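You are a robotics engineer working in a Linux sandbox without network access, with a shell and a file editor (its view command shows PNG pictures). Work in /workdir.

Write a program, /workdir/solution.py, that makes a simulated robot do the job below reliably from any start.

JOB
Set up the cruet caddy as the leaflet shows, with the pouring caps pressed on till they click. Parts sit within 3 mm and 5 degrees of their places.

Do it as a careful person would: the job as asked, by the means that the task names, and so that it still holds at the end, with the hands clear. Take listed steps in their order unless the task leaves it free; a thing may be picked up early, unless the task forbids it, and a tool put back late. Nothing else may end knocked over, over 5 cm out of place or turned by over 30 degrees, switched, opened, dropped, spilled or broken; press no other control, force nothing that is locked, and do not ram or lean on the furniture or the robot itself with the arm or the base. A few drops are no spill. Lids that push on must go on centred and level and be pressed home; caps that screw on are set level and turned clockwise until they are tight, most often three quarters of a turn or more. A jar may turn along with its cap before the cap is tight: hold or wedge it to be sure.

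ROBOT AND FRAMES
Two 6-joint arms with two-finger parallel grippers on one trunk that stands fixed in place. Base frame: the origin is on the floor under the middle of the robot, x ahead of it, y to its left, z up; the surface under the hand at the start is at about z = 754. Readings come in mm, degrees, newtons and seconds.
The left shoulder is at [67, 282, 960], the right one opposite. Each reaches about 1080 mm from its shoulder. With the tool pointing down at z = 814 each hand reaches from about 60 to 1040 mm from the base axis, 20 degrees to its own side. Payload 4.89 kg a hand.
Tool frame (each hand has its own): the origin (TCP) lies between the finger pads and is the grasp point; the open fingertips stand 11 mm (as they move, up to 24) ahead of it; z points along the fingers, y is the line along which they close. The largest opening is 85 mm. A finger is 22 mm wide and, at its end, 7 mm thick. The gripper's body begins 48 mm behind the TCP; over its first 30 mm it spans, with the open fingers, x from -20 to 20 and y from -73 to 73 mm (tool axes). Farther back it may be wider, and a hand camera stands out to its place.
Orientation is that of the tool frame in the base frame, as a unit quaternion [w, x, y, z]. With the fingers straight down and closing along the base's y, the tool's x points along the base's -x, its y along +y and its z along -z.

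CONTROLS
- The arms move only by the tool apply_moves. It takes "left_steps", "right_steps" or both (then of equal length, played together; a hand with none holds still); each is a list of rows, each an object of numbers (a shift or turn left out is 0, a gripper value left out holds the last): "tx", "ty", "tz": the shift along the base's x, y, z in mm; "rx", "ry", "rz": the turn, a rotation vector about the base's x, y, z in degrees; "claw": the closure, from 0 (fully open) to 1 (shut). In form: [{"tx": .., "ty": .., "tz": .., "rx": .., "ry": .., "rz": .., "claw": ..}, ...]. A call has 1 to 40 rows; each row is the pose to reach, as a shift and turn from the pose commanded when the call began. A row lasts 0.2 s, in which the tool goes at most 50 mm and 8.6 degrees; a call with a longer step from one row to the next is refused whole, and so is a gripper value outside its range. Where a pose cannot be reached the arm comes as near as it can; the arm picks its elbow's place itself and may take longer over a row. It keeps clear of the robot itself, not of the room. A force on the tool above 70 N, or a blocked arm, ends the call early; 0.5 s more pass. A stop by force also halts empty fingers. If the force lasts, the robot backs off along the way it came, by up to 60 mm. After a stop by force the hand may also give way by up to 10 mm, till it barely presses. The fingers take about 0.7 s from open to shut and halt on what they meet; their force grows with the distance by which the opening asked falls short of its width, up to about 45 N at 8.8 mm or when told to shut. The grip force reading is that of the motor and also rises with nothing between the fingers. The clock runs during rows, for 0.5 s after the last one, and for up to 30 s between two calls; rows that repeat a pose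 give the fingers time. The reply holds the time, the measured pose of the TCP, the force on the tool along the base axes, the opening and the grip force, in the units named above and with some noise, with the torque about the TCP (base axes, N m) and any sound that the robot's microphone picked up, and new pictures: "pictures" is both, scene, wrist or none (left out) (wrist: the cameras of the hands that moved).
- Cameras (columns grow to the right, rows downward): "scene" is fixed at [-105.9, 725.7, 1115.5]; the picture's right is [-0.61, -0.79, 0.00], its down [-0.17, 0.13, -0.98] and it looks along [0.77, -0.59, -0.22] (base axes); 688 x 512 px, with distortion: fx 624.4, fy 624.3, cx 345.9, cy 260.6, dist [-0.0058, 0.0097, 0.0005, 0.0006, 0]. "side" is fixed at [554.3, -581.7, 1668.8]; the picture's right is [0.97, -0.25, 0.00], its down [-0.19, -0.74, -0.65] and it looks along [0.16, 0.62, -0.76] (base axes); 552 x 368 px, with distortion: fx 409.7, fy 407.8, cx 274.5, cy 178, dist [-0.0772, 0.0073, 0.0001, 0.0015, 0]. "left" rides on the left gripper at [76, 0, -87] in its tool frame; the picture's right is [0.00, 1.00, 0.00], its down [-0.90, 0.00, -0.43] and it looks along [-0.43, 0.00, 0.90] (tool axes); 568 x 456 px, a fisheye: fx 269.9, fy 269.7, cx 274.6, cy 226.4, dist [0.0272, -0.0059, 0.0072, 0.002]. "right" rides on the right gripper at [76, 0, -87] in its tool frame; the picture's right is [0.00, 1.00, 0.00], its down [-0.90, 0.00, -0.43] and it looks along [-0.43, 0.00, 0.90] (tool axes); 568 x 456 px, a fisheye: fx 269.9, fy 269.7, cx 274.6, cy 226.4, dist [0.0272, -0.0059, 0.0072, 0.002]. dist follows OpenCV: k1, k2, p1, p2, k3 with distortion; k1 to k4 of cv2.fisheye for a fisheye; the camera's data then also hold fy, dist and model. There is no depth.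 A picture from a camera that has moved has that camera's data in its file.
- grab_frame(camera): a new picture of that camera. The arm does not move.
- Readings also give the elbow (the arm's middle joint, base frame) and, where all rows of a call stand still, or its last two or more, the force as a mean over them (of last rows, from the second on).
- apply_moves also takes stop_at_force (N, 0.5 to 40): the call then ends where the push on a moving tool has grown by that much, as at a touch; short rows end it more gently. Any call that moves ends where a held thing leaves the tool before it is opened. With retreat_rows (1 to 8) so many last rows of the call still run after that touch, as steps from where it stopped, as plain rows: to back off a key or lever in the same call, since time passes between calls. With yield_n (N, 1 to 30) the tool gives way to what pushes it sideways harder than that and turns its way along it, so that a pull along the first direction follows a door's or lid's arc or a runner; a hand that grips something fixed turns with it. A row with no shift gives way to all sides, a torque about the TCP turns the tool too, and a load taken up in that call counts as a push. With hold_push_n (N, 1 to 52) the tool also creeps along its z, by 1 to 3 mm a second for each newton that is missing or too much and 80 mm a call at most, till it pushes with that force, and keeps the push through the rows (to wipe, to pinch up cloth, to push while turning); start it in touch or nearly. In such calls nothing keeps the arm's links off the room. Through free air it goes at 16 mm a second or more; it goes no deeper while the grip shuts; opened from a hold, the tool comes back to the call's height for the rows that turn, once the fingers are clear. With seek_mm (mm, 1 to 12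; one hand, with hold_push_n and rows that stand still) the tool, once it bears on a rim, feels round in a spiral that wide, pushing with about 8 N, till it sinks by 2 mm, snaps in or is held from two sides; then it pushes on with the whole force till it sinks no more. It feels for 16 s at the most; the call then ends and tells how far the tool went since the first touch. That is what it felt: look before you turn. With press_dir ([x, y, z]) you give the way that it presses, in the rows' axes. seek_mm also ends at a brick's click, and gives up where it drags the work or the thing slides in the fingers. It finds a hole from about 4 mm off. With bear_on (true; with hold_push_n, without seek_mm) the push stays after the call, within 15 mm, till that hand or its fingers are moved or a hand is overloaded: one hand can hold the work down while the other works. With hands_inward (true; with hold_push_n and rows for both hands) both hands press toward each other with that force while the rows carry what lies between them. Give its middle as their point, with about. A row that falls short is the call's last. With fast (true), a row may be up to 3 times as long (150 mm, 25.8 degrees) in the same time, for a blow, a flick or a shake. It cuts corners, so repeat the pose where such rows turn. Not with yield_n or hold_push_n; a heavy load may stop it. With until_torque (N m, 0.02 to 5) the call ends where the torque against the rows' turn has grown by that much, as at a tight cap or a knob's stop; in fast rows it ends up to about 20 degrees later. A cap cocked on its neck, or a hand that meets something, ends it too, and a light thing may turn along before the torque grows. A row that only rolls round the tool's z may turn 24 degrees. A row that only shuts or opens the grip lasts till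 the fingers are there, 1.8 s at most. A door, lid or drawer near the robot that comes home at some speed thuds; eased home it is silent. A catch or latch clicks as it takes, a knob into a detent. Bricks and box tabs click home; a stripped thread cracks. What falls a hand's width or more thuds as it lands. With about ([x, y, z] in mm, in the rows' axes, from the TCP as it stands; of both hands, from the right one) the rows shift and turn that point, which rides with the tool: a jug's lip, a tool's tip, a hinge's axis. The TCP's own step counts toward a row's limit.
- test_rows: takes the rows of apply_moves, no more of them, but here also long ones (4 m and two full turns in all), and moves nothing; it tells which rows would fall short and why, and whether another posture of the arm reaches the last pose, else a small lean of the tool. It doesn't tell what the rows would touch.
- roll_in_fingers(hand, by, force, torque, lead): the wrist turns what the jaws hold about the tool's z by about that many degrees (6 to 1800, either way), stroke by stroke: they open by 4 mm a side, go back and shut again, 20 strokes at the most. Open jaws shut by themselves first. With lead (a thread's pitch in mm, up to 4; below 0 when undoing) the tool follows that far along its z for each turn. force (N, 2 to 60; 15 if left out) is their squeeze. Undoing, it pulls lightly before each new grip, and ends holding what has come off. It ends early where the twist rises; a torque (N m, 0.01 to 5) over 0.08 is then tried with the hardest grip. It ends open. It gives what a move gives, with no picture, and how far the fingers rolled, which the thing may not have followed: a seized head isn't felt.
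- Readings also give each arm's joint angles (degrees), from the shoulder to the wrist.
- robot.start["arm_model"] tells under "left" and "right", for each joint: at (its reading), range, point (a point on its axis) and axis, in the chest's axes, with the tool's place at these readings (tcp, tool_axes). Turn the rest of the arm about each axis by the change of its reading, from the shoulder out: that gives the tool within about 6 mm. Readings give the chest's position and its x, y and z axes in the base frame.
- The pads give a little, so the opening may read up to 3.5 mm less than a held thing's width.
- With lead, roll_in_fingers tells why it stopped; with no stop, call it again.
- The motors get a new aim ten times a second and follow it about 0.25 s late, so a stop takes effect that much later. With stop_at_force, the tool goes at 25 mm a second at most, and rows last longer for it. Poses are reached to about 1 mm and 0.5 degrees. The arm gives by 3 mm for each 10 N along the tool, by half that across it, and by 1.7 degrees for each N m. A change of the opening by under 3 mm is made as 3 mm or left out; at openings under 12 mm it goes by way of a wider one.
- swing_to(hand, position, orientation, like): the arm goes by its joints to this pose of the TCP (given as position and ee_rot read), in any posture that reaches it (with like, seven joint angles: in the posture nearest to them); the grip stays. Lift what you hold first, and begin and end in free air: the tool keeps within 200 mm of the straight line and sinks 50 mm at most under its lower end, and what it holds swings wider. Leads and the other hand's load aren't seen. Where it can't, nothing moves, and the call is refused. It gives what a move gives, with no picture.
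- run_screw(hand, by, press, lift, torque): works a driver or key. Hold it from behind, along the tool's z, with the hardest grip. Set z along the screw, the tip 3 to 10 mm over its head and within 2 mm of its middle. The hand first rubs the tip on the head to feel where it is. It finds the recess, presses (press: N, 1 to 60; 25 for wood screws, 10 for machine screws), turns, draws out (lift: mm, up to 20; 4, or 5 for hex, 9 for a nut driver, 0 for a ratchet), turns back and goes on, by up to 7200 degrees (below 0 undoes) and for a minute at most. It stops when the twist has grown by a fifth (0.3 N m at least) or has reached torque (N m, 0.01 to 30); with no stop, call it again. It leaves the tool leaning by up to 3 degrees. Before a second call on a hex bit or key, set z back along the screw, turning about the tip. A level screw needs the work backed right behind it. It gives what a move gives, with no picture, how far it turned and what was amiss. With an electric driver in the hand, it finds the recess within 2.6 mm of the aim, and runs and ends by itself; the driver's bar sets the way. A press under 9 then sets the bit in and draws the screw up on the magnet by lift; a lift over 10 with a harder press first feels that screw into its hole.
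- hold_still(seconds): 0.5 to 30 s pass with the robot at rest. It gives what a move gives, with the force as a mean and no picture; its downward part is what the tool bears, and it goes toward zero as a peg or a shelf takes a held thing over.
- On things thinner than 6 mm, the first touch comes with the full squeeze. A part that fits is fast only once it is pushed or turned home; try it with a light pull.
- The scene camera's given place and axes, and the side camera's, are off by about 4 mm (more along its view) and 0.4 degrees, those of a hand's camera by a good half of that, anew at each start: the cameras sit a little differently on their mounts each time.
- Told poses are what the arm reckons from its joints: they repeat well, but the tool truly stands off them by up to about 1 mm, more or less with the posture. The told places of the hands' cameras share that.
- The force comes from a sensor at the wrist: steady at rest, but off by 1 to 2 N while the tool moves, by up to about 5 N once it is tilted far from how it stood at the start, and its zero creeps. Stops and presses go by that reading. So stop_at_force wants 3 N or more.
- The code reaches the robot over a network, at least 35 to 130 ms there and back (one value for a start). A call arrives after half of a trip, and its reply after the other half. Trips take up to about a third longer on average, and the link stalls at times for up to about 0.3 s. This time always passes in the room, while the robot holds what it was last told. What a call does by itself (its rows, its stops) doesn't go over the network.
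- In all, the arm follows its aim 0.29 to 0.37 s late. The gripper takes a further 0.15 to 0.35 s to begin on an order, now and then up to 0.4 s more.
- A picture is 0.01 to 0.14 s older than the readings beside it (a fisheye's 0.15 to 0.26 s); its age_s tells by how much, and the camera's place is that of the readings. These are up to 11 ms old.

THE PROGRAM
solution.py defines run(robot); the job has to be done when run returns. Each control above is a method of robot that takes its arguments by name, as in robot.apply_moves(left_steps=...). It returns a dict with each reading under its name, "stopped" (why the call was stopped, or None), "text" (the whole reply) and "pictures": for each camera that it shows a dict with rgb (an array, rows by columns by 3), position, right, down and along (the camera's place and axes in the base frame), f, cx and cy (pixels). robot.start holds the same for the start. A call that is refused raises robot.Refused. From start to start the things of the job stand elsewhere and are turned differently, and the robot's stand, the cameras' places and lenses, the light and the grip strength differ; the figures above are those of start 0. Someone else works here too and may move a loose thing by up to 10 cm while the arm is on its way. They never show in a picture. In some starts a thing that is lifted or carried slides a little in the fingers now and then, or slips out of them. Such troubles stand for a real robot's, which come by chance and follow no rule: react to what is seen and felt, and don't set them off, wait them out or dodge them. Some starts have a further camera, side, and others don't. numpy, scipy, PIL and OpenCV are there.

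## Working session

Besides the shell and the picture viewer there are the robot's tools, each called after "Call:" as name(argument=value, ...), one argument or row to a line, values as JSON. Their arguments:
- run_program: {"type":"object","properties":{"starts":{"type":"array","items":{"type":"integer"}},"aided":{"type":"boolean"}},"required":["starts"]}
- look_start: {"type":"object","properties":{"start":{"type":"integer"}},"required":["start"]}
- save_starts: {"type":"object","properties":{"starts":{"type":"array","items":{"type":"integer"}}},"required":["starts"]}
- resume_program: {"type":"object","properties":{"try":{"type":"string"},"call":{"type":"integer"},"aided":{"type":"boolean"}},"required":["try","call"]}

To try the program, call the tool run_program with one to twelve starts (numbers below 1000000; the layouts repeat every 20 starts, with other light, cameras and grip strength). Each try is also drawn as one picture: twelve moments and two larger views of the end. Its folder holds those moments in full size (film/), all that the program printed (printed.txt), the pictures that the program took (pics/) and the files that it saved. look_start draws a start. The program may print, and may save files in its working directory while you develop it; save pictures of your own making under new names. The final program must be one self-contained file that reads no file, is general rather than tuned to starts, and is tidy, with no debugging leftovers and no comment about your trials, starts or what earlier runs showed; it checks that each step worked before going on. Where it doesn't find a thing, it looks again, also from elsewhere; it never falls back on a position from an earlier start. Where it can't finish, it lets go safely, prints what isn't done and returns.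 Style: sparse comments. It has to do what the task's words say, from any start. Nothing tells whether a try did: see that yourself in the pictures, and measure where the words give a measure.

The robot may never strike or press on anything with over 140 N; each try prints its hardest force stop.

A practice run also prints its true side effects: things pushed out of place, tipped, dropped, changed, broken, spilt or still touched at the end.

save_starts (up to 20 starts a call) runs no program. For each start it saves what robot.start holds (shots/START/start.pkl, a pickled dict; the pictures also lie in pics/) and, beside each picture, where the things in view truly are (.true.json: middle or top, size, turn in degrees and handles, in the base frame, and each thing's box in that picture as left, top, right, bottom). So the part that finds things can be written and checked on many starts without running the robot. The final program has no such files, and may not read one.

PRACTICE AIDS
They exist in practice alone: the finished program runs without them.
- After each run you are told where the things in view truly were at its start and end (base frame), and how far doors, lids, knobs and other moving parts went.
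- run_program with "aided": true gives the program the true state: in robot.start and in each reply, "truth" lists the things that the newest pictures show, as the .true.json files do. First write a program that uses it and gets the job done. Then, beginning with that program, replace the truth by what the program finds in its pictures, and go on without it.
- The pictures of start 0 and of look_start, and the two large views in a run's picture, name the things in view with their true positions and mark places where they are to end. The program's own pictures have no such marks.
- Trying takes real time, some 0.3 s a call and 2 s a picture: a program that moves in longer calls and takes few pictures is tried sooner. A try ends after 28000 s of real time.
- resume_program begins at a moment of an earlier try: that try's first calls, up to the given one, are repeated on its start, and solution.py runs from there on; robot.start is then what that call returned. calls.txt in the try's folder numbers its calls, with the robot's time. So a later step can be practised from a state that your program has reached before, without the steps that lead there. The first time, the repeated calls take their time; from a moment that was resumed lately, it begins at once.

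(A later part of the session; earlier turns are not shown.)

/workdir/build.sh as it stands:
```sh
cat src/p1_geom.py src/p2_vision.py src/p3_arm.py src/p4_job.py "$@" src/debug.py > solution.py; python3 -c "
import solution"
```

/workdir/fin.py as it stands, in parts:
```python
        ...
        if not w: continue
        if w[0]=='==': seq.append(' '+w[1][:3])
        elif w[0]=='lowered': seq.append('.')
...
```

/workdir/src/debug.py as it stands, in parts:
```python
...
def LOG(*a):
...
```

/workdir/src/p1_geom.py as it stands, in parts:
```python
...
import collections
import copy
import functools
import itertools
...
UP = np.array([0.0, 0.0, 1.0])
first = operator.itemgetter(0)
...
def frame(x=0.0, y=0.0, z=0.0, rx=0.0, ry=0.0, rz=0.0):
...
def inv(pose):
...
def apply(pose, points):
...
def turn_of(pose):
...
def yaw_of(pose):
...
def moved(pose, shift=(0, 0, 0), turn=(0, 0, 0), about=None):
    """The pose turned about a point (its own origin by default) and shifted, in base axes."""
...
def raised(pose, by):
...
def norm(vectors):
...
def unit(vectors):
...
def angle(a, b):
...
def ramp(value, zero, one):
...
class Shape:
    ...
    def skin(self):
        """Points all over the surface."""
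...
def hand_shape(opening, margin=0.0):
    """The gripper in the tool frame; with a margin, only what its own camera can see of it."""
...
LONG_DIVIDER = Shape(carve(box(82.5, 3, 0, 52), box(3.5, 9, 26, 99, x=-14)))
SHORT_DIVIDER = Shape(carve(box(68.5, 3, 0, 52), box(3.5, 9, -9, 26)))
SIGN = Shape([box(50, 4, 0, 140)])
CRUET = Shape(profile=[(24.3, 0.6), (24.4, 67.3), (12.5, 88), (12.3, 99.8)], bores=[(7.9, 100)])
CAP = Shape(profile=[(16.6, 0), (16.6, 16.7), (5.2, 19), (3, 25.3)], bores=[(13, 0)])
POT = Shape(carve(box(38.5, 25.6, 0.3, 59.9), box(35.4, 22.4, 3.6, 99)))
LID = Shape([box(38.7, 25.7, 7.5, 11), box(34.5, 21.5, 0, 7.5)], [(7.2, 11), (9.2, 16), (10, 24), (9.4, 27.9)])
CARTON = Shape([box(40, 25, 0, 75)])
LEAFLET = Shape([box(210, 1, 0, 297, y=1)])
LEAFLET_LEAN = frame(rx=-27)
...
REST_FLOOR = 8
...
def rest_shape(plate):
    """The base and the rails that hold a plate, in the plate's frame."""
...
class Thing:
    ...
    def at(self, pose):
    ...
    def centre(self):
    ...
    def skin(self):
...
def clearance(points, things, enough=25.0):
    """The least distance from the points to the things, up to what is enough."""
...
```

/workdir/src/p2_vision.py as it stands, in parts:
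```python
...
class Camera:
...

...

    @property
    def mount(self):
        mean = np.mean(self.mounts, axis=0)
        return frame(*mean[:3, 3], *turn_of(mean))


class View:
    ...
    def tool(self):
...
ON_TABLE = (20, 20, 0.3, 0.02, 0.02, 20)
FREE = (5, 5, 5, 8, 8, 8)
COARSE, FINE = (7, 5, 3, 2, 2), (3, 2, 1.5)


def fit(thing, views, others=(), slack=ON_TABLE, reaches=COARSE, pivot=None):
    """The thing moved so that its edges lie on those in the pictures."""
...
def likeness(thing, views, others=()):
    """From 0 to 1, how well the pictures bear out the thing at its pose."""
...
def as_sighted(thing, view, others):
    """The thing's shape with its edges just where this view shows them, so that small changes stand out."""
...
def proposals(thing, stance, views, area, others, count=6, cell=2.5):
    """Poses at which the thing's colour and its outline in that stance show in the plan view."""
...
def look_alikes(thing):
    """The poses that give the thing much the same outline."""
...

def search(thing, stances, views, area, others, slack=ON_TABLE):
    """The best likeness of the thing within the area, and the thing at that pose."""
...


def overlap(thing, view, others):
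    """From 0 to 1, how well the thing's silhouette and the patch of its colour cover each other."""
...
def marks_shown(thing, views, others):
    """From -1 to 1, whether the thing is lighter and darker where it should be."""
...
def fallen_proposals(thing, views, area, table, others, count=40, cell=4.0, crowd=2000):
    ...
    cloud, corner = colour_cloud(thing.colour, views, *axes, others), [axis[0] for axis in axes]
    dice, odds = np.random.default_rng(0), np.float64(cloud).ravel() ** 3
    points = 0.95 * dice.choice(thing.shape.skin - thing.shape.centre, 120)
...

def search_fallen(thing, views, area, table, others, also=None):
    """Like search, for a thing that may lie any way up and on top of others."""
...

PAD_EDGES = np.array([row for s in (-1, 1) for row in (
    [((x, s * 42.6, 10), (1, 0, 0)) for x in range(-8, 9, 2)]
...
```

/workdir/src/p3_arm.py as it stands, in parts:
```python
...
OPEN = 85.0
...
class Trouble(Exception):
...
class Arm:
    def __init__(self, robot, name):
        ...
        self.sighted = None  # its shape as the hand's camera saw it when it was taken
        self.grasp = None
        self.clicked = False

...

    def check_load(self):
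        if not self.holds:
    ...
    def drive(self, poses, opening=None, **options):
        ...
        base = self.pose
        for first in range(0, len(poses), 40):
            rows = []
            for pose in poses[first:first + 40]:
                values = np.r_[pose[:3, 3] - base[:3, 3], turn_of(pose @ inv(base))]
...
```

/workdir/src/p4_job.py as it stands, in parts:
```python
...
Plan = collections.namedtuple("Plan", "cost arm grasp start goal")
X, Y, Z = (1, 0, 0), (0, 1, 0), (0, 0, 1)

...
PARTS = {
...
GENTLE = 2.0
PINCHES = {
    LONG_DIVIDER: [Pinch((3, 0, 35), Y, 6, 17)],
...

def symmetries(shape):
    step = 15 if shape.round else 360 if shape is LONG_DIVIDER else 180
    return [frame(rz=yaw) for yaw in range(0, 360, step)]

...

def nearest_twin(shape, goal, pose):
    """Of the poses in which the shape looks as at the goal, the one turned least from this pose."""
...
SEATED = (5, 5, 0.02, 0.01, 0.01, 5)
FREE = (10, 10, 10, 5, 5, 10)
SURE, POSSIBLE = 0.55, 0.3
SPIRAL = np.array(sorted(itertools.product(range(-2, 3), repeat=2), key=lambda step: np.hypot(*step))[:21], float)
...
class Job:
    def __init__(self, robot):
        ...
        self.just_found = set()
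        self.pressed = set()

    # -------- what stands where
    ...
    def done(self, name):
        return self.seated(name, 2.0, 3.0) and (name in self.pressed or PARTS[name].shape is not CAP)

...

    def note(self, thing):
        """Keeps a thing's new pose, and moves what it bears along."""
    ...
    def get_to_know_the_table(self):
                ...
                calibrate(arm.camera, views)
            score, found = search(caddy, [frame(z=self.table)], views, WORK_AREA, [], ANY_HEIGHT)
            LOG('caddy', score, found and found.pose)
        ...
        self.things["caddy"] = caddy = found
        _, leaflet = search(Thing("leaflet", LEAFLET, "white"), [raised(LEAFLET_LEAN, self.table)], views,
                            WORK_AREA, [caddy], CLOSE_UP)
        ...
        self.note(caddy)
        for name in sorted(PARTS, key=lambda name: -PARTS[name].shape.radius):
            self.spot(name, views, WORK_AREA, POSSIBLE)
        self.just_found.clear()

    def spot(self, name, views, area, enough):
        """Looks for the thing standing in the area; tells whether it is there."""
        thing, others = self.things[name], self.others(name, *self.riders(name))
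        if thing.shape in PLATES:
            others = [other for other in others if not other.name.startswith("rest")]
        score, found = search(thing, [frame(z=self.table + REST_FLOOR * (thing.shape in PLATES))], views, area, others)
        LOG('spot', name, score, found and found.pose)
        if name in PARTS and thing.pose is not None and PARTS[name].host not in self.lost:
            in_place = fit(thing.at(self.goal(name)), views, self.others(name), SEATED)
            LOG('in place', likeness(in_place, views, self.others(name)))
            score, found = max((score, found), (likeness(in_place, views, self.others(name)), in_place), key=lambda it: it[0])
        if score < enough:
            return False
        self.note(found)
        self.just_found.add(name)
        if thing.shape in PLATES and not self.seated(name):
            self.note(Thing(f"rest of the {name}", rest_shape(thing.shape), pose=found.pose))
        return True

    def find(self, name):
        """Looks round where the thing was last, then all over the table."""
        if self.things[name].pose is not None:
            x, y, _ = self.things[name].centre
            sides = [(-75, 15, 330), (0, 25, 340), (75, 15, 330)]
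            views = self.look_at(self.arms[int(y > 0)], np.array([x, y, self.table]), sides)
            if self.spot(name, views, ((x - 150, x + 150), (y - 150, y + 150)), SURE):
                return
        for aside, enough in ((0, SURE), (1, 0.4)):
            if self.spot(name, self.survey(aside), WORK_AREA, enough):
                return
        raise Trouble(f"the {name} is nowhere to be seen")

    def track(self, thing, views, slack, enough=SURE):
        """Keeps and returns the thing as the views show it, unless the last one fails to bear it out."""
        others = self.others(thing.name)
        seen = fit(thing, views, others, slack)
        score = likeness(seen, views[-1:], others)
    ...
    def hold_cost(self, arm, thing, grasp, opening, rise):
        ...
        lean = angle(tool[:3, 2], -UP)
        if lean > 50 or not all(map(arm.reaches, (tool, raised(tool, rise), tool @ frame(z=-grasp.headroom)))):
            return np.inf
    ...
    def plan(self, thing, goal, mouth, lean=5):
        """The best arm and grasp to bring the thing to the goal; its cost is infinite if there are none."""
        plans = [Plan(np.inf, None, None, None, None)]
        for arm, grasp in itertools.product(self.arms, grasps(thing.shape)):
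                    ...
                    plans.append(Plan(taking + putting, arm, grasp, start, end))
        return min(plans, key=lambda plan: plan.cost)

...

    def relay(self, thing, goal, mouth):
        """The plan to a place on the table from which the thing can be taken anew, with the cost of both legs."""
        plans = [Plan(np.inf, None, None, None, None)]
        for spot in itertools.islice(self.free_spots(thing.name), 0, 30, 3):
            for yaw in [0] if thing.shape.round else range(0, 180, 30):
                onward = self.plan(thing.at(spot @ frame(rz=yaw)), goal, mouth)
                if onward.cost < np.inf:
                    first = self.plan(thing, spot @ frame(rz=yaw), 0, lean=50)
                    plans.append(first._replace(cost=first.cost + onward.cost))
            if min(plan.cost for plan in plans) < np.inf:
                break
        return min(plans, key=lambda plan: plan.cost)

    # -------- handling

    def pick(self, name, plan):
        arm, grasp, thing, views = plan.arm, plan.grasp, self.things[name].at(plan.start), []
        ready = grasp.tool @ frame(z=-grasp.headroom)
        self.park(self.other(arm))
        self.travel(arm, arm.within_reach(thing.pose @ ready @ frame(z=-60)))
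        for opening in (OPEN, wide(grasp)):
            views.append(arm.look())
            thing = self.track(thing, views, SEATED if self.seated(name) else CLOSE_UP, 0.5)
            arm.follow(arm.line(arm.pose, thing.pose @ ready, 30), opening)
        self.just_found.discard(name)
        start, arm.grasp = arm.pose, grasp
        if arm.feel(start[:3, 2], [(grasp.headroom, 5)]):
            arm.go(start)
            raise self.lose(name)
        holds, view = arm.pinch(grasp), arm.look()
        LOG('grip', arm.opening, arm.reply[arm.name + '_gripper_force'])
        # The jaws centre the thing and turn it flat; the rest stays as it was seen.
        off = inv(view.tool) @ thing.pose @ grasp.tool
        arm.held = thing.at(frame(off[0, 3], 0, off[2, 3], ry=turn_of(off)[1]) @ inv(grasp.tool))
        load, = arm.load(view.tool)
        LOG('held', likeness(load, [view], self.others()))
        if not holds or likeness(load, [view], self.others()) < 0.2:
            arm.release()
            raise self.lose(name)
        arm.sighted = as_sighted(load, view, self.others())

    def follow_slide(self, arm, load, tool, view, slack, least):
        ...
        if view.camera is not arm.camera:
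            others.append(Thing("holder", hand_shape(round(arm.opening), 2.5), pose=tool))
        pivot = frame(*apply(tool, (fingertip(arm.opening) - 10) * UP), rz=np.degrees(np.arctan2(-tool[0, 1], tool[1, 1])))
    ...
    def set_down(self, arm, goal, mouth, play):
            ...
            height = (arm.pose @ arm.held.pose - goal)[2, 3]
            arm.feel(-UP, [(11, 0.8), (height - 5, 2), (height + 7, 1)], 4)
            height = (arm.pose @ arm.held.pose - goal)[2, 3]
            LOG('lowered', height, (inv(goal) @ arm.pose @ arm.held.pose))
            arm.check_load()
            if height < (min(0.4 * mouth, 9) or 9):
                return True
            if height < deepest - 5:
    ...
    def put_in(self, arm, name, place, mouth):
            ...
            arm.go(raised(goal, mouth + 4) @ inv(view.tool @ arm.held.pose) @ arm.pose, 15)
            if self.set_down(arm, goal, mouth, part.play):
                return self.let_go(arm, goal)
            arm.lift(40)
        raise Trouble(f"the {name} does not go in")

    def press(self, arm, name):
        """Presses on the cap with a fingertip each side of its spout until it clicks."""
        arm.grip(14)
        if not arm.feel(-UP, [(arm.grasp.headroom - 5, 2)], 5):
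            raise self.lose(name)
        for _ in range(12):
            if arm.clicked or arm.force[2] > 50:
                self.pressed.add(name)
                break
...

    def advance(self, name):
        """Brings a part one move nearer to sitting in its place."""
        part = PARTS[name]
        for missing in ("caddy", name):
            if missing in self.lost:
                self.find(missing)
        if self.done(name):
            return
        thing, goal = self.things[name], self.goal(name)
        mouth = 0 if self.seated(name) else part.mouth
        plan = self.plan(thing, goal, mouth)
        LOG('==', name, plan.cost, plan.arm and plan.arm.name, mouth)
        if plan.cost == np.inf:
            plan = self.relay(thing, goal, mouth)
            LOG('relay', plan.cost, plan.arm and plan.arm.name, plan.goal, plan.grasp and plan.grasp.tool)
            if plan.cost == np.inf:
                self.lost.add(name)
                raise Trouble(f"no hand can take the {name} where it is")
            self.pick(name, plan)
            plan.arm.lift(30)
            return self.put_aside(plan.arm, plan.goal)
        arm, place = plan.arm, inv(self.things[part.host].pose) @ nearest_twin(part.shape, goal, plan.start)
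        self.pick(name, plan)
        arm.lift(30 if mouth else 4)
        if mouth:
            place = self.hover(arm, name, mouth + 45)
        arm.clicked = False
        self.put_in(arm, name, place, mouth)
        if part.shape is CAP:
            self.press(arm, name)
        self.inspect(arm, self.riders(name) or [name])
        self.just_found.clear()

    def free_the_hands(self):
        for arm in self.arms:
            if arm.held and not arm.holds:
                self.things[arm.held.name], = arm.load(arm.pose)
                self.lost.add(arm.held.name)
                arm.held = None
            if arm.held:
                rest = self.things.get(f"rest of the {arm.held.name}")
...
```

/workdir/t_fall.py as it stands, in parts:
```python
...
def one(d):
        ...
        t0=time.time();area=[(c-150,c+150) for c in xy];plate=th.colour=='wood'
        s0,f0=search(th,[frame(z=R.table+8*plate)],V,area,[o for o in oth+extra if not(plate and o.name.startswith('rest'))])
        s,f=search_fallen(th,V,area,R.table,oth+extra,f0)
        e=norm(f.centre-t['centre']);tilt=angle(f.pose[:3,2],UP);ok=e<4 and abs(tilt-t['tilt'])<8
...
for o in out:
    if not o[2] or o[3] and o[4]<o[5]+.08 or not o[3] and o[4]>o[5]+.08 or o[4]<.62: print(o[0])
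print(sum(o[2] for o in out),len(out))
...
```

View /workdir/v/a.png

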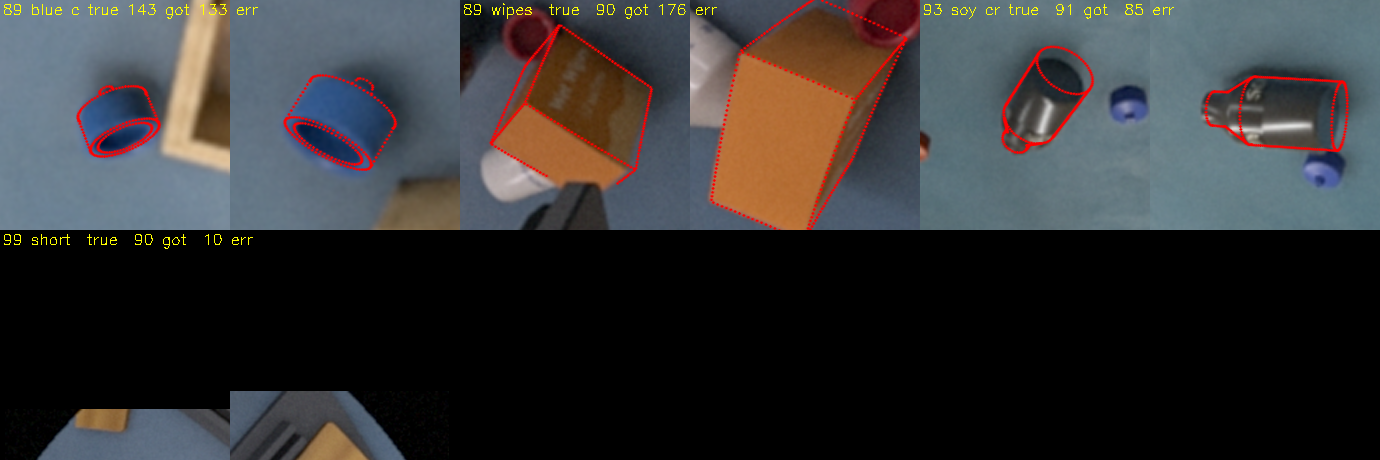

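```bash
cd /workdir && export OMP_NUM_THREADS=1 && cp -r src src_v11 && grep -h -B1 "lowered" runs/01[01]_*/log.txt | grep -v "^--" | awk '/lowered/{if(p!~/stopped/)n++; t++} {p=$0} END{print n+0, "of", t, "lowerings ended without a touch"}'
python3 - <<'E'
s=open('src/p2_vision.py').read()
a=s.index('def search_fallen');b=s.index('PAD_EDGES = np')
s=s[:a]+'''def search_fallen(thing, views, area, table, others, hints):
    """Like search, for a thing that may lie any way up and on top of others."""
    def rated(pose):
        near = sorted(views, key=lambda view: norm(view.eye - pose[:3, 3]))[:5]
        guess = fit(thing.at(pose), near, others, FREE)
        score, cover = likeness(guess, near, others), np.mean([overlap(guess, view, others) for view in near])
        sunk = min(clearance(guess.skin, others, 0), guess.skin[:, 2].min() - table)
        rank = score + 0.5 * cover + 0.2 * marks_shown(guess, near, others) - ramp(sunk, -3, -15)
        return rank, score - 0.2 * ramp(cover, 0.5, 0.3), guess

    best = max(map(rated, [*hints, *fallen_proposals(thing, views, area, table, others)]), key=first)
    for turn in np.tile(Rotation.create_group("O").as_rotvec(degrees=True), (4, 1)):
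        pose, middle = best[2].pose, best[2].skin.mean(0)
        poses = [moved(moved(pose, turn=pose[:3, :3] @ by, about=middle), *DICE.normal(0, 3, (2, 3)), middle)
                 for by in (turn, 0 * turn)]
        best = max(best, *map(rated, poses), key=first)
    return best[1:]


'''+s[b:]
s=s.replace("dice, odds = np.random.default_rng(0), np.float64","odds = np.float64").replace("dice.","DICE.")
s=s.replace("FREE = (5, 5, 5, 8, 8, 8)\n","FREE = (5, 5, 5, 8, 8, 8)\nDICE = np.random.default_rng(0)\n")
open('src/p2_vision.py','w').write(s)

s=open('src/p3_arm.py').read()
s=s.replace('''        self.grasp = None
''','''        self.source = None  # the pose from which it was taken
        self.grasp = None
''')
s=s.replace('''    def check_load(self):''','''    @property
    def hand(self):
        return Thing("other hand", hand_shape(round(self.opening), 2.5), pose=self.pose)

    def check_load(self):''')
s=s.replace("for first in range(0, len(poses), 40):","for done in range(0, len(poses), 40):").replace("poses[first:first + 40]","poses[done:done + 40]")
open('src/p3_arm.py','w').write(s)

s=open('src/p4_job.py').read()
def sub(a,b,new):
    global s
    i=s.index(a);j=s.index(b,i) if b else len(s);s=s[:i]+new+s[j:]
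def rep(a,b):
    global s
    assert s.count(a)==1,(a,s.count(a));s=s.replace(a,b)
sub('PINCHES = {','\n\ndef symmetries','''SPARE = 15.0  # the cost of the pinches that are meant for things that have fallen over


def end_pinches(x):
    return [Pinch((end, 0, 26), across, width, depth, cost=SPARE)
            for end in (-x, x) for across, width, depth in ((Y, 6, 12), (Z, 52, 2.5), (Z, 52, 9))]


PINCHES = {
    LONG_DIVIDER: [Pinch((3, 0, 35), Y, 6, 17), *end_pinches(69), *end_pinches(44)],
    SHORT_DIVIDER: [Pinch((18, 0, 35), Y, 6, 17), *end_pinches(56), *end_pinches(28)],
    SIGN: [Pinch((0, 0, 120), Y, 8, 21), Pinch((34, 0, 25), Y, 8, 16, cost=SPARE), Pinch((34, 0, 70), Y, 8, 16, cost=SPARE)],
    CRUET: [Pinch((0, 0, 60), Y, 49, 6), Pinch((0, 0, 25), Y, 49, 12, cost=SPARE)],
    CAP: [Pinch((0, 0, 10), Y, 34, 7.5), Pinch((0, 0, 8), Y, 34, 11, cost=SPARE)],
    POT: [Pinch((0, 24.3, 50), Y, 4, 9), Pinch((37.3, 0, 50), X, 4, 9), Pinch((0, 0, 57), X, 78, 3, cost=40),
          Pinch((0, 0, 20), Y, 52, 10, cost=SPARE), Pinch((0, 0, 20), X, 78, 10, cost=40)],
    CARTON: [Pinch((0, 0, 69), X, 80, 6, GENTLE), Pinch((0, 0, 60), Y, 50, 10, GENTLE),
             Pinch((0, 0, 25), X, 80, 6, GENTLE, SPARE), Pinch((0, 0, 25), Y, 50, 6, GENTLE, SPARE)],
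    LID: [*(Pinch((0, 0, 22), tuple(frame(rz=yaw)[:3, 0]), 21, 7) for yaw in range(0, 180, 30)),
          Pinch((0, 0, 9), Y, 52, 8, cost=SPARE), Pinch((0, 0, 9), X, 78, 8, cost=40)],
}
''')
rep("FREE = (10, 10, 10, 5, 5, 10)\n","ASKEW = (5, 5, 3, 0.5, 0.5, 0.5)\n")
rep("        self.pressed = set()\n","        self.placed = set()\n")
rep("return self.seated(name, 2.0, 3.0) and (name in self.pressed or PARTS[name].shape is not CAP)","return name in self.placed and self.seated(name, 2.6, 4.0)")
sub('''        for name in sorted(PARTS, key=lambda name: -PARTS''','    def track(self','''        for name in sorted(PARTS, key=lambda name: -PARTS[name].shape.radius):
            score, found = self.standing(name, views, WORK_AREA)
            if score >= POSSIBLE:
                self.note_found(found)
        self.just_found.clear()

    def note_found(self, thing):
        self.note(thing)
        self.just_found.add(thing.name)
        rest = f"rest of the {thing.name}"
        if thing.shape in PLATES and thing.name not in self.handled:
            self.note(Thing(rest, rest_shape(thing.shape), "black", thing.pose))

    def standing(self, name, views, area):
        """The likeness and the pose of what is most like the thing standing in the area."""
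        thing, others = self.things[name], self.others(*self.stack(name))
        if thing.shape in PLATES:
            others = [other for other in others if not other.name.startswith("rest")]
        score, found = search(thing, frame(z=self.table + REST_FLOOR * (thing.shape in PLATES)), views, area, others)
        LOG('standing', name, score, found and found.pose)
        return score, found

    def anyhow(self, name, views, area):
        """The same for the thing in any pose."""
        score, found = self.standing(name, views, area)
        if name in PARTS:
            hints = [found.pose] if found else []
            hints += [self.goal(name)] if PARTS[name].host not in self.lost else []
            score, found = search_fallen(self.things[name], views, area, self.table, self.others(*self.stack(name)), hints)
            LOG('anyhow', name, score, found.centre - self.table * UP, angle(found.pose[:3, 2], UP))
            if angle(found.pose[:3, 2], UP) < 150 / found.shape.radius:
                level = found.at(frame(*found.centre, rz=yaw_of(found.pose)) @ frame(*-found.shape.centre))
                found = fit(level, views, self.others(name), CLOSE_UP, FINE)
        return score, found

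    def look_round(self, name, spot, distance, reach):
        sides = [(-80, 15, distance), (0, 25, distance), (80, 15, distance)]
        views = self.look_at(self.arms[int(spot[1] > 0)], np.r_[spot[:2], self.table + 20], sides)
        return self.anyhow(name, views, [(middle - reach, middle + reach) for middle in spot[:2]])

    def find(self, name):
        """Looks round where the thing was last, then all over the table, and closely at what may be it."""
        for aside in (None, 0, 1):
            if aside is not None:
                score, found = self.anyhow(name, self.survey(aside), WORK_AREA)
            elif self.things[name].pose is not None:
                score, found = self.look_round(name, self.things[name].centre, 330, 160)
            else:
                continue
            if found:
                score, found = self.look_round(name, found.centre, 160 + found.shape.radius, 40)
            if score >= SURE:
                return self.note_found(found)
        raise Trouble(f"the {name} is nowhere to be seen")

''')
rep("        self.placed = set()\n","        self.handled = set()\n        self.placed = set()\n")
rep('''    def note(self, thing):''','''    def stack(self, name):
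        return [name] + [above for rider in self.riders(name) for above in self.stack(rider)]

    def note(self, thing):''')
rep("search(caddy, [frame(z=self.table)], views","search(caddy, frame(z=self.table), views")
rep("[raised(LEAFLET_LEAN, self.table)], views","raised(LEAFLET_LEAN, self.table), views")
rep("if lean > 50 or not all","if lean > 72 or not all")
sub("    def relay(self","    # -------- handling",'''    def relay(self, thing, goal, mouth):
        """The plan to a place on the table from which the thing can be taken anew, with the cost of both legs."""
        plans = [NO_PLAN]
        for spot in itertools.islice(self.free_spots(thing.name), 0, 30, 3):
            for yaw in [0] if thing.shape.round else range(0, 180, 30):
                onward = self.plan(thing.at(spot @ frame(rz=yaw)), goal, mouth)
                if onward.cost < np.inf:
                    there = self.plan(thing, spot @ frame(rz=yaw), 0, lean=50)
                    plans.append(there._replace(cost=there.cost + onward.cost))
            if min(plans, key=first).cost < np.inf:
                break
        return min(plans, key=first)

    def meeting(self, thing, give, take, twin):
        """The two plans joined at a pose in the air where both hands lean in, if they stay clear of each other."""
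        ours, theirs = give.grasp.tool, twin @ take.grasp.tool
        if not 55 < angle(ours[:3, 2], theirs[:3, 2]) < 125:
            return NO_PLAN, NO_PLAN
        fingers = apply(theirs, np.vstack([hand_shape(round(width)).skin for width in (take.grasp.width, wide(take.grasp))]))
        hands = [Thing("", hand_shape(round(width)), pose=ours) for width in (give.grasp.width, loose(give.grasp))]
        gap = min(clearance(fingers + back * way, hands, 12) for back in (0, 20) for way in (ours[:3, 2], -theirs[:3, 2]))
        up, leftward = -unit(ours[:3, 2] + theirs[:3, 2]), give.arm.side * unit(theirs[:3, 2] - ours[:3, 2])
        held = frame(0, 0, 0, *turn_of(np.array([np.cross(leftward, up), leftward, up]))) @ frame(*-thing.shape.centre)
        pairs = [(NO_PLAN, NO_PLAN)]
        for yaw in (0, -30, 30) if gap > 3 else ():
            air = frame(540, 0, self.table + 220, rz=yaw) @ held
            cost = (give.cost + take.cost + 120 / gap + abs(yaw) / 10
                    + self.hold_cost(give.arm, thing.at(air), give.grasp, OPEN, 0)
                    + self.hold_cost(take.arm, thing.at(air @ twin), take.grasp, OPEN, 0))
            pairs.append((give._replace(cost=cost, goal=air), take._replace(start=air @ twin)))
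        return min(pairs, key=lambda pair: pair[0].cost)

    def hand_over(self, thing, goal, mouth, lean):
        """The best pair of plans by which one hand takes the thing as it lies and the other brings it to the goal."""
        gives, takes = [], []
        for arm, grasp in itertools.product(self.arms, grasps(thing.shape)):
            cost, start = self.best_twin(arm, thing, grasp, wide(grasp), 35)
            gives.append(Plan(cost, arm, grasp, start, None))
            if angle((goal @ grasp.tool)[:3, 2], -UP) < lean:
                cost, end = self.best_twin(arm, thing.at(goal), grasp, loose(grasp), mouth + 45)
                takes.append(Plan(cost, arm, grasp, None, end))
        best = NO_PLAN, NO_PLAN
        for give, take, twin in itertools.product(sorted(gives, key=first), sorted(takes, key=first), symmetries(thing.shape)):
            if give.arm is not take.arm and give.cost + take.cost + 30 < best[0].cost:
                best = min(best, self.meeting(thing, give, take, twin), key=lambda pair: pair[0].cost)
        return best

    def routes(self, thing, goal, mouth):
        """Ways to get the thing on, the simplest first. Each is one plan, or two that meet in the air."""
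        yield self.plan(thing, goal, mouth),
        if thing.shape in PLATES:
            yield self.hand_over(thing, goal, mouth, 5)
            yield self.hand_over(thing, self.things[f"rest of the {thing.name}"].pose, 0, 50)
        elif mouth:
            yield self.relay(thing, goal, mouth),
            for spot in itertools.islice(self.free_spots(thing.name), 0, 10, 4):
                yield self.hand_over(thing, spot, 0, 50)

''')
rep("plans = [Plan(np.inf, None, None, None, None)]","plans = [NO_PLAN]")
rep("return min(plans, key=lambda plan: plan.cost)","return min(plans, key=first)")
rep("X, Y, Z = (1","NO_PLAN = Plan(np.inf, None, None, None, None)\nX, Y, Z = (1")
rep('''        ready = grasp.tool @ frame(z=-grasp.headroom)
        self.park(self.other(arm))
''','''        ready = grasp.tool @ frame(z=-grasp.headroom)
        slack = SEATED if self.seated(name) else CLOSE_UP if angle(thing.pose[:3, 2], UP) < 1 else ASKEW
''')
rep("SEATED if self.seated(name) else CLOSE_UP, 0.5)","slack, 0.5)")
rep('''        arm.sighted = as_sighted(load, view, self.others())
''','''        arm.sighted, arm.source = as_sighted(load, view, self.others()), load.pose
        self.handled.add(name)
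        self.placed.discard(name)

    def pass_over(self, name, give, take):
        giver = give.arm
        self.travel(giver, give.goal @ inv(giver.held.pose))
        giver.check_load()
        self.note(giver.hand)
        try:
            self.pick(name, take)
        finally:
            del self.things[giver.hand.name]
        giver.release()
        giver.go(giver.pose @ frame(z=-40))
''')
rep('''            others.append(Thing("holder", hand_shape(round(arm.opening), 2.5), pose=tool))''','''            others.append(arm.hand)''')
rep('''            arm.feel(-UP, [(11, 0.8), (height - 5, 2), (height + 7, 1)], 4)
''','''            touched = arm.feel(-UP, [(11, 0.8), (height - 5, 2), (height + 9, 1)], 4)
''')
rep('''            if height < (min(0.4 * mouth, 9) or 9):
                return True''','''            if height < (min(0.4 * mouth, 9) or 9):
                return touched or arm.grasp.squeeze == GENTLE''')
rep('''            if self.set_down(arm, goal, mouth, part.play):
                return self.let_go(arm, goal)
            arm.lift(40)
        raise''','''            if self.set_down(arm, goal, mouth, part.play):
                if part.shape is LID:
                    # Centred in the caddy, the lid draws the pot along.
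                    shift = (self.goal(part.host) - self.things[part.host].pose)[:3, 3] * (1, 1, 0)
                    arm.go(moved(arm.pose, shift + 0.5 * UP))
                    goal = moved(goal, shift)
                return self.let_go(arm, goal)
            arm.lift(40)
        self.lost.add(part.host)
        raise''')
rep("self.pressed.add(name)","self.placed.add(name)")
sub("    def advance(self",None,'''    def advance(self, name):
        """Brings a part one move nearer to sitting in its place."""
        for missing in ("caddy", name):
            if missing in self.lost:
                self.find(missing)
        if self.done(name):
            return
        if PARTS[name].shape is POT and self.seated(name):
            name = self.stack(name)[-1]
        part, thing, goal = PARTS[name], self.things[name], self.goal(name)
        mouth = 0 if self.seated(name) else part.mouth
        route = next((route for route in self.routes(thing, goal, mouth) if route[0].cost < np.inf), None)
        LOG('==', name, mouth, [(plan.cost, plan.arm.name, plan.grasp.width, angle((plan.start @ plan.grasp.tool)[:3, 2], -UP), angle((plan.goal @ plan.grasp.tool)[:3, 2], -UP)) for plan in route or ()])
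        if not route:
            (self.lost if mouth else self.placed).add(name)
            raise Trouble(f"no hand can take the {name} where it is")
        self.park(self.other(route[0].arm))
        self.pick(name, route[0])
        route[0].arm.lift(30 if mouth else 4)
        if len(route) > 1:
            self.pass_over(name, *route)
        arm, end = route[-1].arm, route[-1].goal
        if not is_at(thing.at(end), goal, 1, 1):
            LOG('relay')
            return self.put_aside(arm, end)
        if mouth:
            place = self.hover(arm, name, mouth + 45)
        else:
            place = inv(self.things[part.host].pose) @ nearest_twin(part.shape, goal, route[0].start)
        arm.clicked = False
        self.put_in(arm, name, place, mouth)
        if part.shape is CAP:
            self.press(arm, name)
        else:
            self.placed.add(name)
        self.inspect(arm, self.stack(name)[-1:])
        self.just_found.clear()
        if mouth and part.play > 2 and not self.seated(name, 1.6, 2.5):
            self.placed.discard(name)

    def free_the_hands(self):
        """Notes what has slipped out, and puts down what is still held."""
        for arm in self.arms:
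            if arm.held and not arm.holds:
                self.things[arm.held.name], = arm.load(arm.pose)
                self.lost.add(arm.held.name)
                arm.held = None
        for arm in self.arms:
            if arm.held:
                rest = self.things.get(f"rest of the {arm.held.name}")
                spots = ([rest.pose] if rest else []) + list(itertools.islice(self.free_spots(arm.held.name), 0, 40, 4))
                twins = (self.best_twin(arm, arm.held.at(spot), arm.grasp, loose(arm.grasp), 50) for spot in spots)
                self.park(self.other(arm))
                self.put_aside(arm, next((pose for cost, pose in twins if cost < np.inf), arm.source))

    def check_all(self):
        if "caddy" in self.lost:
            self.find("caddy")
        self.inspect(self.arms[int(self.things["caddy"].centre[1] > 0)], [name for name in PARTS if not self.riders(name)])

    def work(self):
        self.get_to_know_the_table()
        tries, checked = collections.Counter(), False
        while True:
            name = next((name for name in PARTS if not self.done(name)), None)
            tries[name] += 1
            if tries[name] > TRIES or checked and not name:
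                return
            try:
                checked = False
                self.free_the_hands()
                if name:
                    self.advance(name)
                else:
                    self.check_all()
                    checked = True
            except Trouble as trouble:
                print(f"Trying again: {trouble}")
                LOG('TROUBLE', trouble)

    def withdraw(self):
        for step in [self.free_the_hands] * 3 + [functools.partial(self.park, arm) for arm in self.arms] * 2:
            with contextlib.suppress(Trouble):
                step()


def run(robot):
    job = Job(robot)
    try:
        job.work()
    except Trouble as trouble:
        print(f"Stopped: {trouble}")
    job.withdraw()
    undone = [name for name in PARTS if not job.done(name)]
    print(f"Not done: {', '.join(undone)}" if undone else "The caddy is set up.")
''')
open('src/p4_job.py','w').write(s)
s=open('src/p1_geom.py').read();s=s.replace("import copy\n","import contextlib\nimport copy\n");open('src/p1_geom.py','w').write(s)
s=open('src/p2_vision.py').read()
sub("def search(thing","def overlap",'''def search(thing, stance, views, area, others, slack=ON_TABLE):
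    """The best likeness of the thing in that stance within the area, and the thing at that pose."""
    best = 0.0, None
    for pose in proposals(thing, stance, views, area, others):
        near = sorted(views, key=lambda view: norm(view.eye - pose[:3, 3]))[:6]
        for guess in look_alikes(thing.at(pose)):
            guess = fit(guess, near, others, slack, (18, 12) + COARSE if thing.shape is LEAFLET else COARSE)
            score = likeness(guess, near, others)
            if score > best[0] and clearance(0.4 * guess.skin + 0.6 * guess.centre, others, 0) > -1:
                best = score, guess
    return best


''')
open('src/p2_vision.py','w').write(s)
s=open('t_fall.py').read()
s=s.replace("[frame(z=R.table+8*plate)]","frame(z=R.table+8*plate)").replace("oth+extra,f0)","oth+extra,[f0.pose] if f0 else [])").replace(" or not o[3] and o[4]>o[5]+.08","").replace("o[4]<.62","o[4]<.7")
open('t_fall.py','w').write(s)
E
sh build.sh; time python3 t_fall.py
```

```text
0 of 351 lowerings ended without a touch
88 number true  67 got   1 err 140.4 L 0.26 stand 0.39 BAD 17s
89 blue c true 143 got 133 err   0.8 L 0.82 stand 0.65 BAD 14s
89 wipes  true  90 got 179 err   3.4 L 0.75 stand 0.63 BAD 15s
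99 short  true  90 got 132 err 369.0 L 0.57 stand 0.57 BAD 16s
50 54
real	7m7.266s
user	14m7.435s
sys	0m0.903s
```

```bash
cd /workdir && export OMP_NUM_THREADS=1 && sed -i 's/return touched or arm.grasp.squeeze == GENTLE/return touched/' src/p4_job.py && sed -i 's/marks_shown(guess, near, others) - ramp(sunk, -3, -15)/marks_shown(guess, near, others) - 0.3 * ramp(sunk, -3, -15)/' src/p2_vision.py && sh build.sh && cat > t_plan.py <<'E'
import sys,pickle,time,glob
import solution as S
from solution import *
from multiprocessing import Pool
cv2.setNumThreads(1)
CASES=[('long divider',dict(rx=90)),('short divider',dict(rx=90)),('soy cruet',dict(rx=90)),('red cap',dict(rx=143)),('red cap',dict(rx=90)),('chilli pot',dict(rx=90)),('chilli pot',dict(ry=90)),('chilli pot',dict(rx=180)),('wipes carton',dict(rx=90)),('wipes carton',dict(ry=90)),('wipes carton',dict(rx=180)),('pot lid',dict(rx=180)),('pot lid',dict(rx=134)),('pot lid',dict(ry=150))]
if sys.argv[1:]: CASES=[CASES[int(a)] for a in sys.argv[1:]]
def job_of(d):
    st,c,table=pickle.load(open(d+'/state.pkl','rb'))
    class R: start=pickle.load(open(d+'/rec.pkl','rb'))[0]
    j=Job(R);j.table=table;i=min(i for i in st if len(st[i][0])>12)
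    for n,sh,c,P in st[i][0]: j.things[n]=Thing(n,getattr(S,sh) if sh else rest_shape(SIGN if 'sign' in n else LONG_DIVIDER),c,P)
    j.lost=set();return j
def one(case):
    name,st=case;o=[];rng=np.random.default_rng(1)
    for d in sorted(glob.glob('runs/011_*')):
        j=job_of(d);th=j.things[name]
        for n in PARTS:
            if n==name: break
            j.things[n]=j.things[n].at(j.goal(n))
        while True:
            c=th.centre+rng.uniform(0,.5)*(j.goal(name)[:3,3]-th.centre)+rng.normal(0,50,3)
            f=th.at(frame(*c,rz=rng.uniform(0,360))@frame(**st)@frame(*-th.shape.centre));f=f.at(raised(f.pose,j.table-f.skin[:,2].min()))
            if clearance(f.skin,j.others(name))>0: break
        j.things[name]=f;t=time.time()
        r=next((r for r in j.routes(f,j.goal(name),PARTS[name].mouth) if r[0].cost<np.inf),None)
        o.append(('--' if not r else 'DH'[len(r)-1]+'%d/%d/%d'%(r[0].cost,angle((r[0].start@r[0].grasp.tool)[:3,2],-UP),angle((r[-1].goal@r[-1].grasp.tool)[:3,2],-UP)))+' %.0fs'%(time.time()-t))
    return '%s %s: '%case+', '.join(o)
print('\n'.join(Pool(2).map(one,CASES,1)))
E
time timeout 570 python3 t_plan.py
```

```text
real	9m30.011s
user	0m0.277s
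sys	0m0.038s
```

```bash
cd /workdir && export OMP_NUM_THREADS=1 && pkill -f t_plan; sed -i 's/^print(.\\n..join(Pool(2).map(one,CASES,1)))/if __name__=="__main__":\n    for x in Pool(2).imap(one,CASES): print(x,flush=True)/' t_plan.py && cat > s.py <<'E'
from t_plan import *
import cProfile,pstats
print({n:len(grasps(p.shape)) for n,p in PARTS.items()}, len(hand_shape(50).skin))
j=job_of('runs/011_start71');name='soy cruet';th=j.things[name];f=th.at(frame(*th.centre,rz=40)@frame(rx=90)@frame(*-th.shape.centre));f=f.at(raised(f.pose,j.table-f.skin[:,2].min()))
def go():
    t=time.time()
    for r in itertools.islice(j.routes(f,j.goal(name),52),3): print(r[0].cost,time.time()-t,flush=True)
cProfile.run('go()','/tmp/p');pstats.Stats('/tmp/p').sort_stats('cumtime').print_stats(14)
E
timeout 500 python3 s.py | cut -c1-130 | grep -v '^$'
```

```text
{'long divider': 452, 'short divider': 476, 'number sign': 48, 'vinegar cruet': 80, 'soy cruet': 80, 'blue cap': 96, 'red cap': 96
inf 0.00658869743347168
44.2978031203174 1.5054497718811035
56.55474016017632 84.56139469146729
Mon Jan  4 09:13:08 2027    /tmp/p
         36114784 function calls (36035086 primitive calls) in 84.562 seconds
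   Ordered by: cumulative time
   List reduced from 195 to 14 due to restriction <14>
   ncalls  tottime  percall  cumtime  percall filename:lineno(function)
        1    0.000    0.000   84.562   84.562 {built-in method builtins.exec}
        1    0.000    0.000   84.562   84.562 <string>:1(<module>)
        1    0.000    0.000   84.562   84.562 /workdir/s.py:5(go)
        4    0.000    0.000   84.561   21.140 /workdir/solution.py:1289(routes)
        1    0.078    0.078   83.035   83.035 /workdir/solution.py:1274(hand_over)
     7488    0.367    0.000   77.744    0.010 /workdir/solution.py:1255(meeting)
    59686    4.055    0.000   66.224    0.001 /workdir/solution.py:293(clearance)
174703/95005    0.103    0.000   64.663    0.001 {built-in method builtins.min}
    33160    0.503    0.000   55.859    0.002 /workdir/solution.py:1262(<genexpr>)
    55122    3.016    0.000   43.835    0.001 /workdir/solution.py:134(distance)
  1826924   37.384    0.000   37.384    0.000 {method 'reduce' of 'numpy.ufunc' objects}
    54586    9.442    0.000   32.215    0.001 /workdir/solution.py:107(box_distance)
    13680    0.892    0.000   25.304    0.002 /workdir/solution.py:1199(hold_cost)
   233612    0.108    0.000   18.572    0.000 {method 'max' of 'numpy.ndarray' objects}
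```

```bash
cd /workdir && export OMP_NUM_THREADS=1 && cat > ed.py <<'E'
class F:
    def __init__(f,p): f.p='src/'+p;f.s=open(f.p).read()
    def __enter__(f): return f
    def __exit__(f,e,*a):
        if not e: open(f.p,'w').write(f.s)
    def sub(f,a,b,new):
        i=f.s.index(a);j=f.s.index(b,i) if b else len(f.s);f.s=f.s[:i]+new+f.s[j:]
    def rep(f,a,b):
        assert f.s.count(a)==1,(a,f.s.count(a));f.s=f.s.replace(a,b)
E
python3 - <<'E'
from ed import F
with F('p4_job.py') as f:
    f.rep('''def nearest_twin(shape''','''def gap_between(giving, taking, twin):
    """How near two hands come to each other while one takes a thing from the other."""
    gap, theirs = 12, twin @ taking.tool
    for ours, widths in ((giving.width, (taking.width, wide(taking))), (loose(giving), (taking.width,))):
        hand = Thing("hand", hand_shape(round(ours)), pose=giving.tool)
        for width, way in itertools.product(widths, (0, 20 * giving.tool[:3, 2], -20 * theirs[:3, 2])):
            gap = clearance(apply(theirs, hand_shape(round(width)).skin) + way, [hand], gap)
            if gap < 3:
                return 0
    return gap


def nearest_twin(shape''')
    f.sub("    def meeting(self","    def routes(self",'''    def meetings(self, thing, give, take):
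        """The two plans joined at poses in the air where both hands lean in and stay clear of each other."""
        for twin in symmetries(thing.shape)[::6 if thing.shape.round else 1]:
            ours, theirs = give.grasp.tool[:3, 2], (twin @ take.grasp.tool)[:3, 2]
            gap = 55 < angle(ours, theirs) < 125 and gap_between(give.grasp, take.grasp, twin)
            for yaw in (0, -30, 30) if gap else ():
                up, left = -unit(ours + theirs), give.arm.side * unit(theirs - ours)
                air = (frame(540, 0, self.table + 220, rz=yaw)
                       @ frame(0, 0, 0, *turn_of(np.array([np.cross(left, up), left, up]))) @ frame(*-thing.shape.centre))
                cost = (give.cost + take.cost + 120 / gap + self.hold_cost(give.arm, thing.at(air), give.grasp, OPEN, 0)
                        + self.hold_cost(take.arm, thing.at(air @ twin), take.grasp, OPEN, 0))
                if cost < np.inf:
                    yield give._replace(cost=cost, goal=air), take._replace(start=air @ twin)

    def hand_over(self, thing, goal, mouth, lean):
        """Two plans: one hand takes the thing as it lies, the other takes it from that one to the goal."""
        gives, takes = [], []
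        for arm, grasp in itertools.product(self.arms, grasps(thing.shape)):
            cost, start = self.best_twin(arm, thing, grasp, wide(grasp), 35)
            gives += [Plan(cost, arm, grasp, start, None)] if cost < np.inf else []
            if angle((goal @ grasp.tool)[:3, 2], -UP) < lean:
                cost, end = self.best_twin(arm, thing.at(goal), grasp, loose(grasp), mouth + 45)
                takes += [Plan(cost, arm, grasp, None, end)] if cost < np.inf else []
        pairs = sorted(((give.cost + take.cost, give, take) for give in gives for take in takes
                        if give.arm is not take.arm), key=first)
        routes = (route for _, give, take in pairs for route in self.meetings(thing, give, take))
        return min(itertools.islice(routes, 60), key=lambda route: route[0].cost, default=(NO_PLAN,))

''')
E
sh build.sh; sed -i "s/sorted(glob.glob('runs\/011_\*'))/sorted(glob.glob('runs\/011_*'))[::2]+['runs\/011_start77']/" t_plan.py; timeout 570 python3 t_plan.py
```

```text
long divider {'rx': 90}: H84/0/0 1s, H100/15/0 1s, H86/0/0 1s, H90/0/0 1s, H93/15/0 1s
short divider {'rx': 90}: H96/0/0 2s, H97/0/0 1s, H96/0/0 1s, H114/15/0 1s, H115/30/0 1s
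soy cruet {'rx': 90}: D49/45/45 2s, D50/45/45 2s, D53/46/45 2s, D51/60/30 2s, D49/45/45 2s
red cap {'rx': 143}: H85/25/0 13s, H83/25/0 13s, H82/23/0 12s, H83/23/0 11s, -- 20s
red cap {'rx': 90}: D50/46/45 2s, H64/0/0 12s, D46/45/45 2s, D46/60/30 1s, -- 22s
chilli pot {'rx': 90}: H138/0/0 17s, D50/45/45 3s, D48/45/45 3s, D49/60/30 2s, D50/45/45 2s
chilli pot {'ry': 90}: D52/60/30 2s, D52/45/45 2s, D50/45/45 3s, D50/45/45 3s, D53/45/45 2s
chilli pot {'rx': 180}: H114/30/30 16s, H114/30/30 16s, H114/30/30 14s, H114/30/30 14s, H114/15/45 16s
wipes carton {'rx': 90}: H64/15/0 13s, D68/45/45 2s, D67/60/30 2s, D91/45/45 2s, D67/60/30 1s
wipes carton {'ry': 90}: D68/45/45 2s, H75/15/0 12s, D67/60/30 1s, D71/45/45 1s, H71/0/0 9s
wipes carton {'rx': 180}: H95/45/45 13s, H96/45/45 12s, H95/45/45 12s, H114/60/0 12s, H95/45/45 10s
pot lid {'rx': 180}: H124/30/30 29s, H124/30/30 28s, H115/60/0 29s, H125/30/30 29s, H124/30/30 29s
pot lid {'rx': 134}: H148/14/0 29s, H153/14/0 28s, H154/14/0 29s, H148/14/0 29s, H149/14/0 29s
pot lid {'ry': 150}: H115/0/30 28s, H118/0/30 27s, H115/0/30 29s, H114/0/30 29s, H113/0/30 28s
```

```bash
cd /workdir && cat > src/dev_drop.py <<'E'


_hover = Job.hover
_DROPPED = {'number sign'}
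def _drop_hover(self, arm, name, height):
    rng = np.random.default_rng(int(self.table * 1000) + list(PARTS).index(name))
    if name in _DROPPED or rng.random() > 0.75:
        return _hover(self, arm, name, height)
    _DROPPED.add(name)
    arm.lift(105, 30)
    to = unit((self.goal(name)[:3, 3] - arm.pose[:3, 3]) * (1, 1, 0))
    way = rng.uniform(-40, 90)
    if way > 10:
        arm.go(arm.within_reach(moved(arm.pose, to * way)))
    arm.drive([arm.within_reach(moved(arm.pose, to * k * 28)) for k in (.4, 1.2, 2.2, 3.2, 4, 4.4)], loose(arm.grasp))
    LOG('TROUBLE DROP')
    raise Trouble('drop')
Job.hover = _drop_hover
def print(*a, _p=print):
    if not a[0].startswith('Trying'): _p(*a)
E
sh build.sh src/dev_drop.py
python3 - <<'E'
s=open('fin.py').read()
s=s.replace("if w[0]=='==': seq.append(' '+w[1][:3])","if w[0]=='==': seq.append(' '+w[1][:3]+'H'*(') (' in l))\n        elif w[0]=='anyhow': seq.append('<%s %.0f>'%(w[3],float(w[-1])))\n        elif w[-1]=='DROP': seq.append('!'+l.split()[0])\n        elif w[-1]=='drop': pass")
open('fin.py','w').write(s)
E
```

```text
(no output)
```

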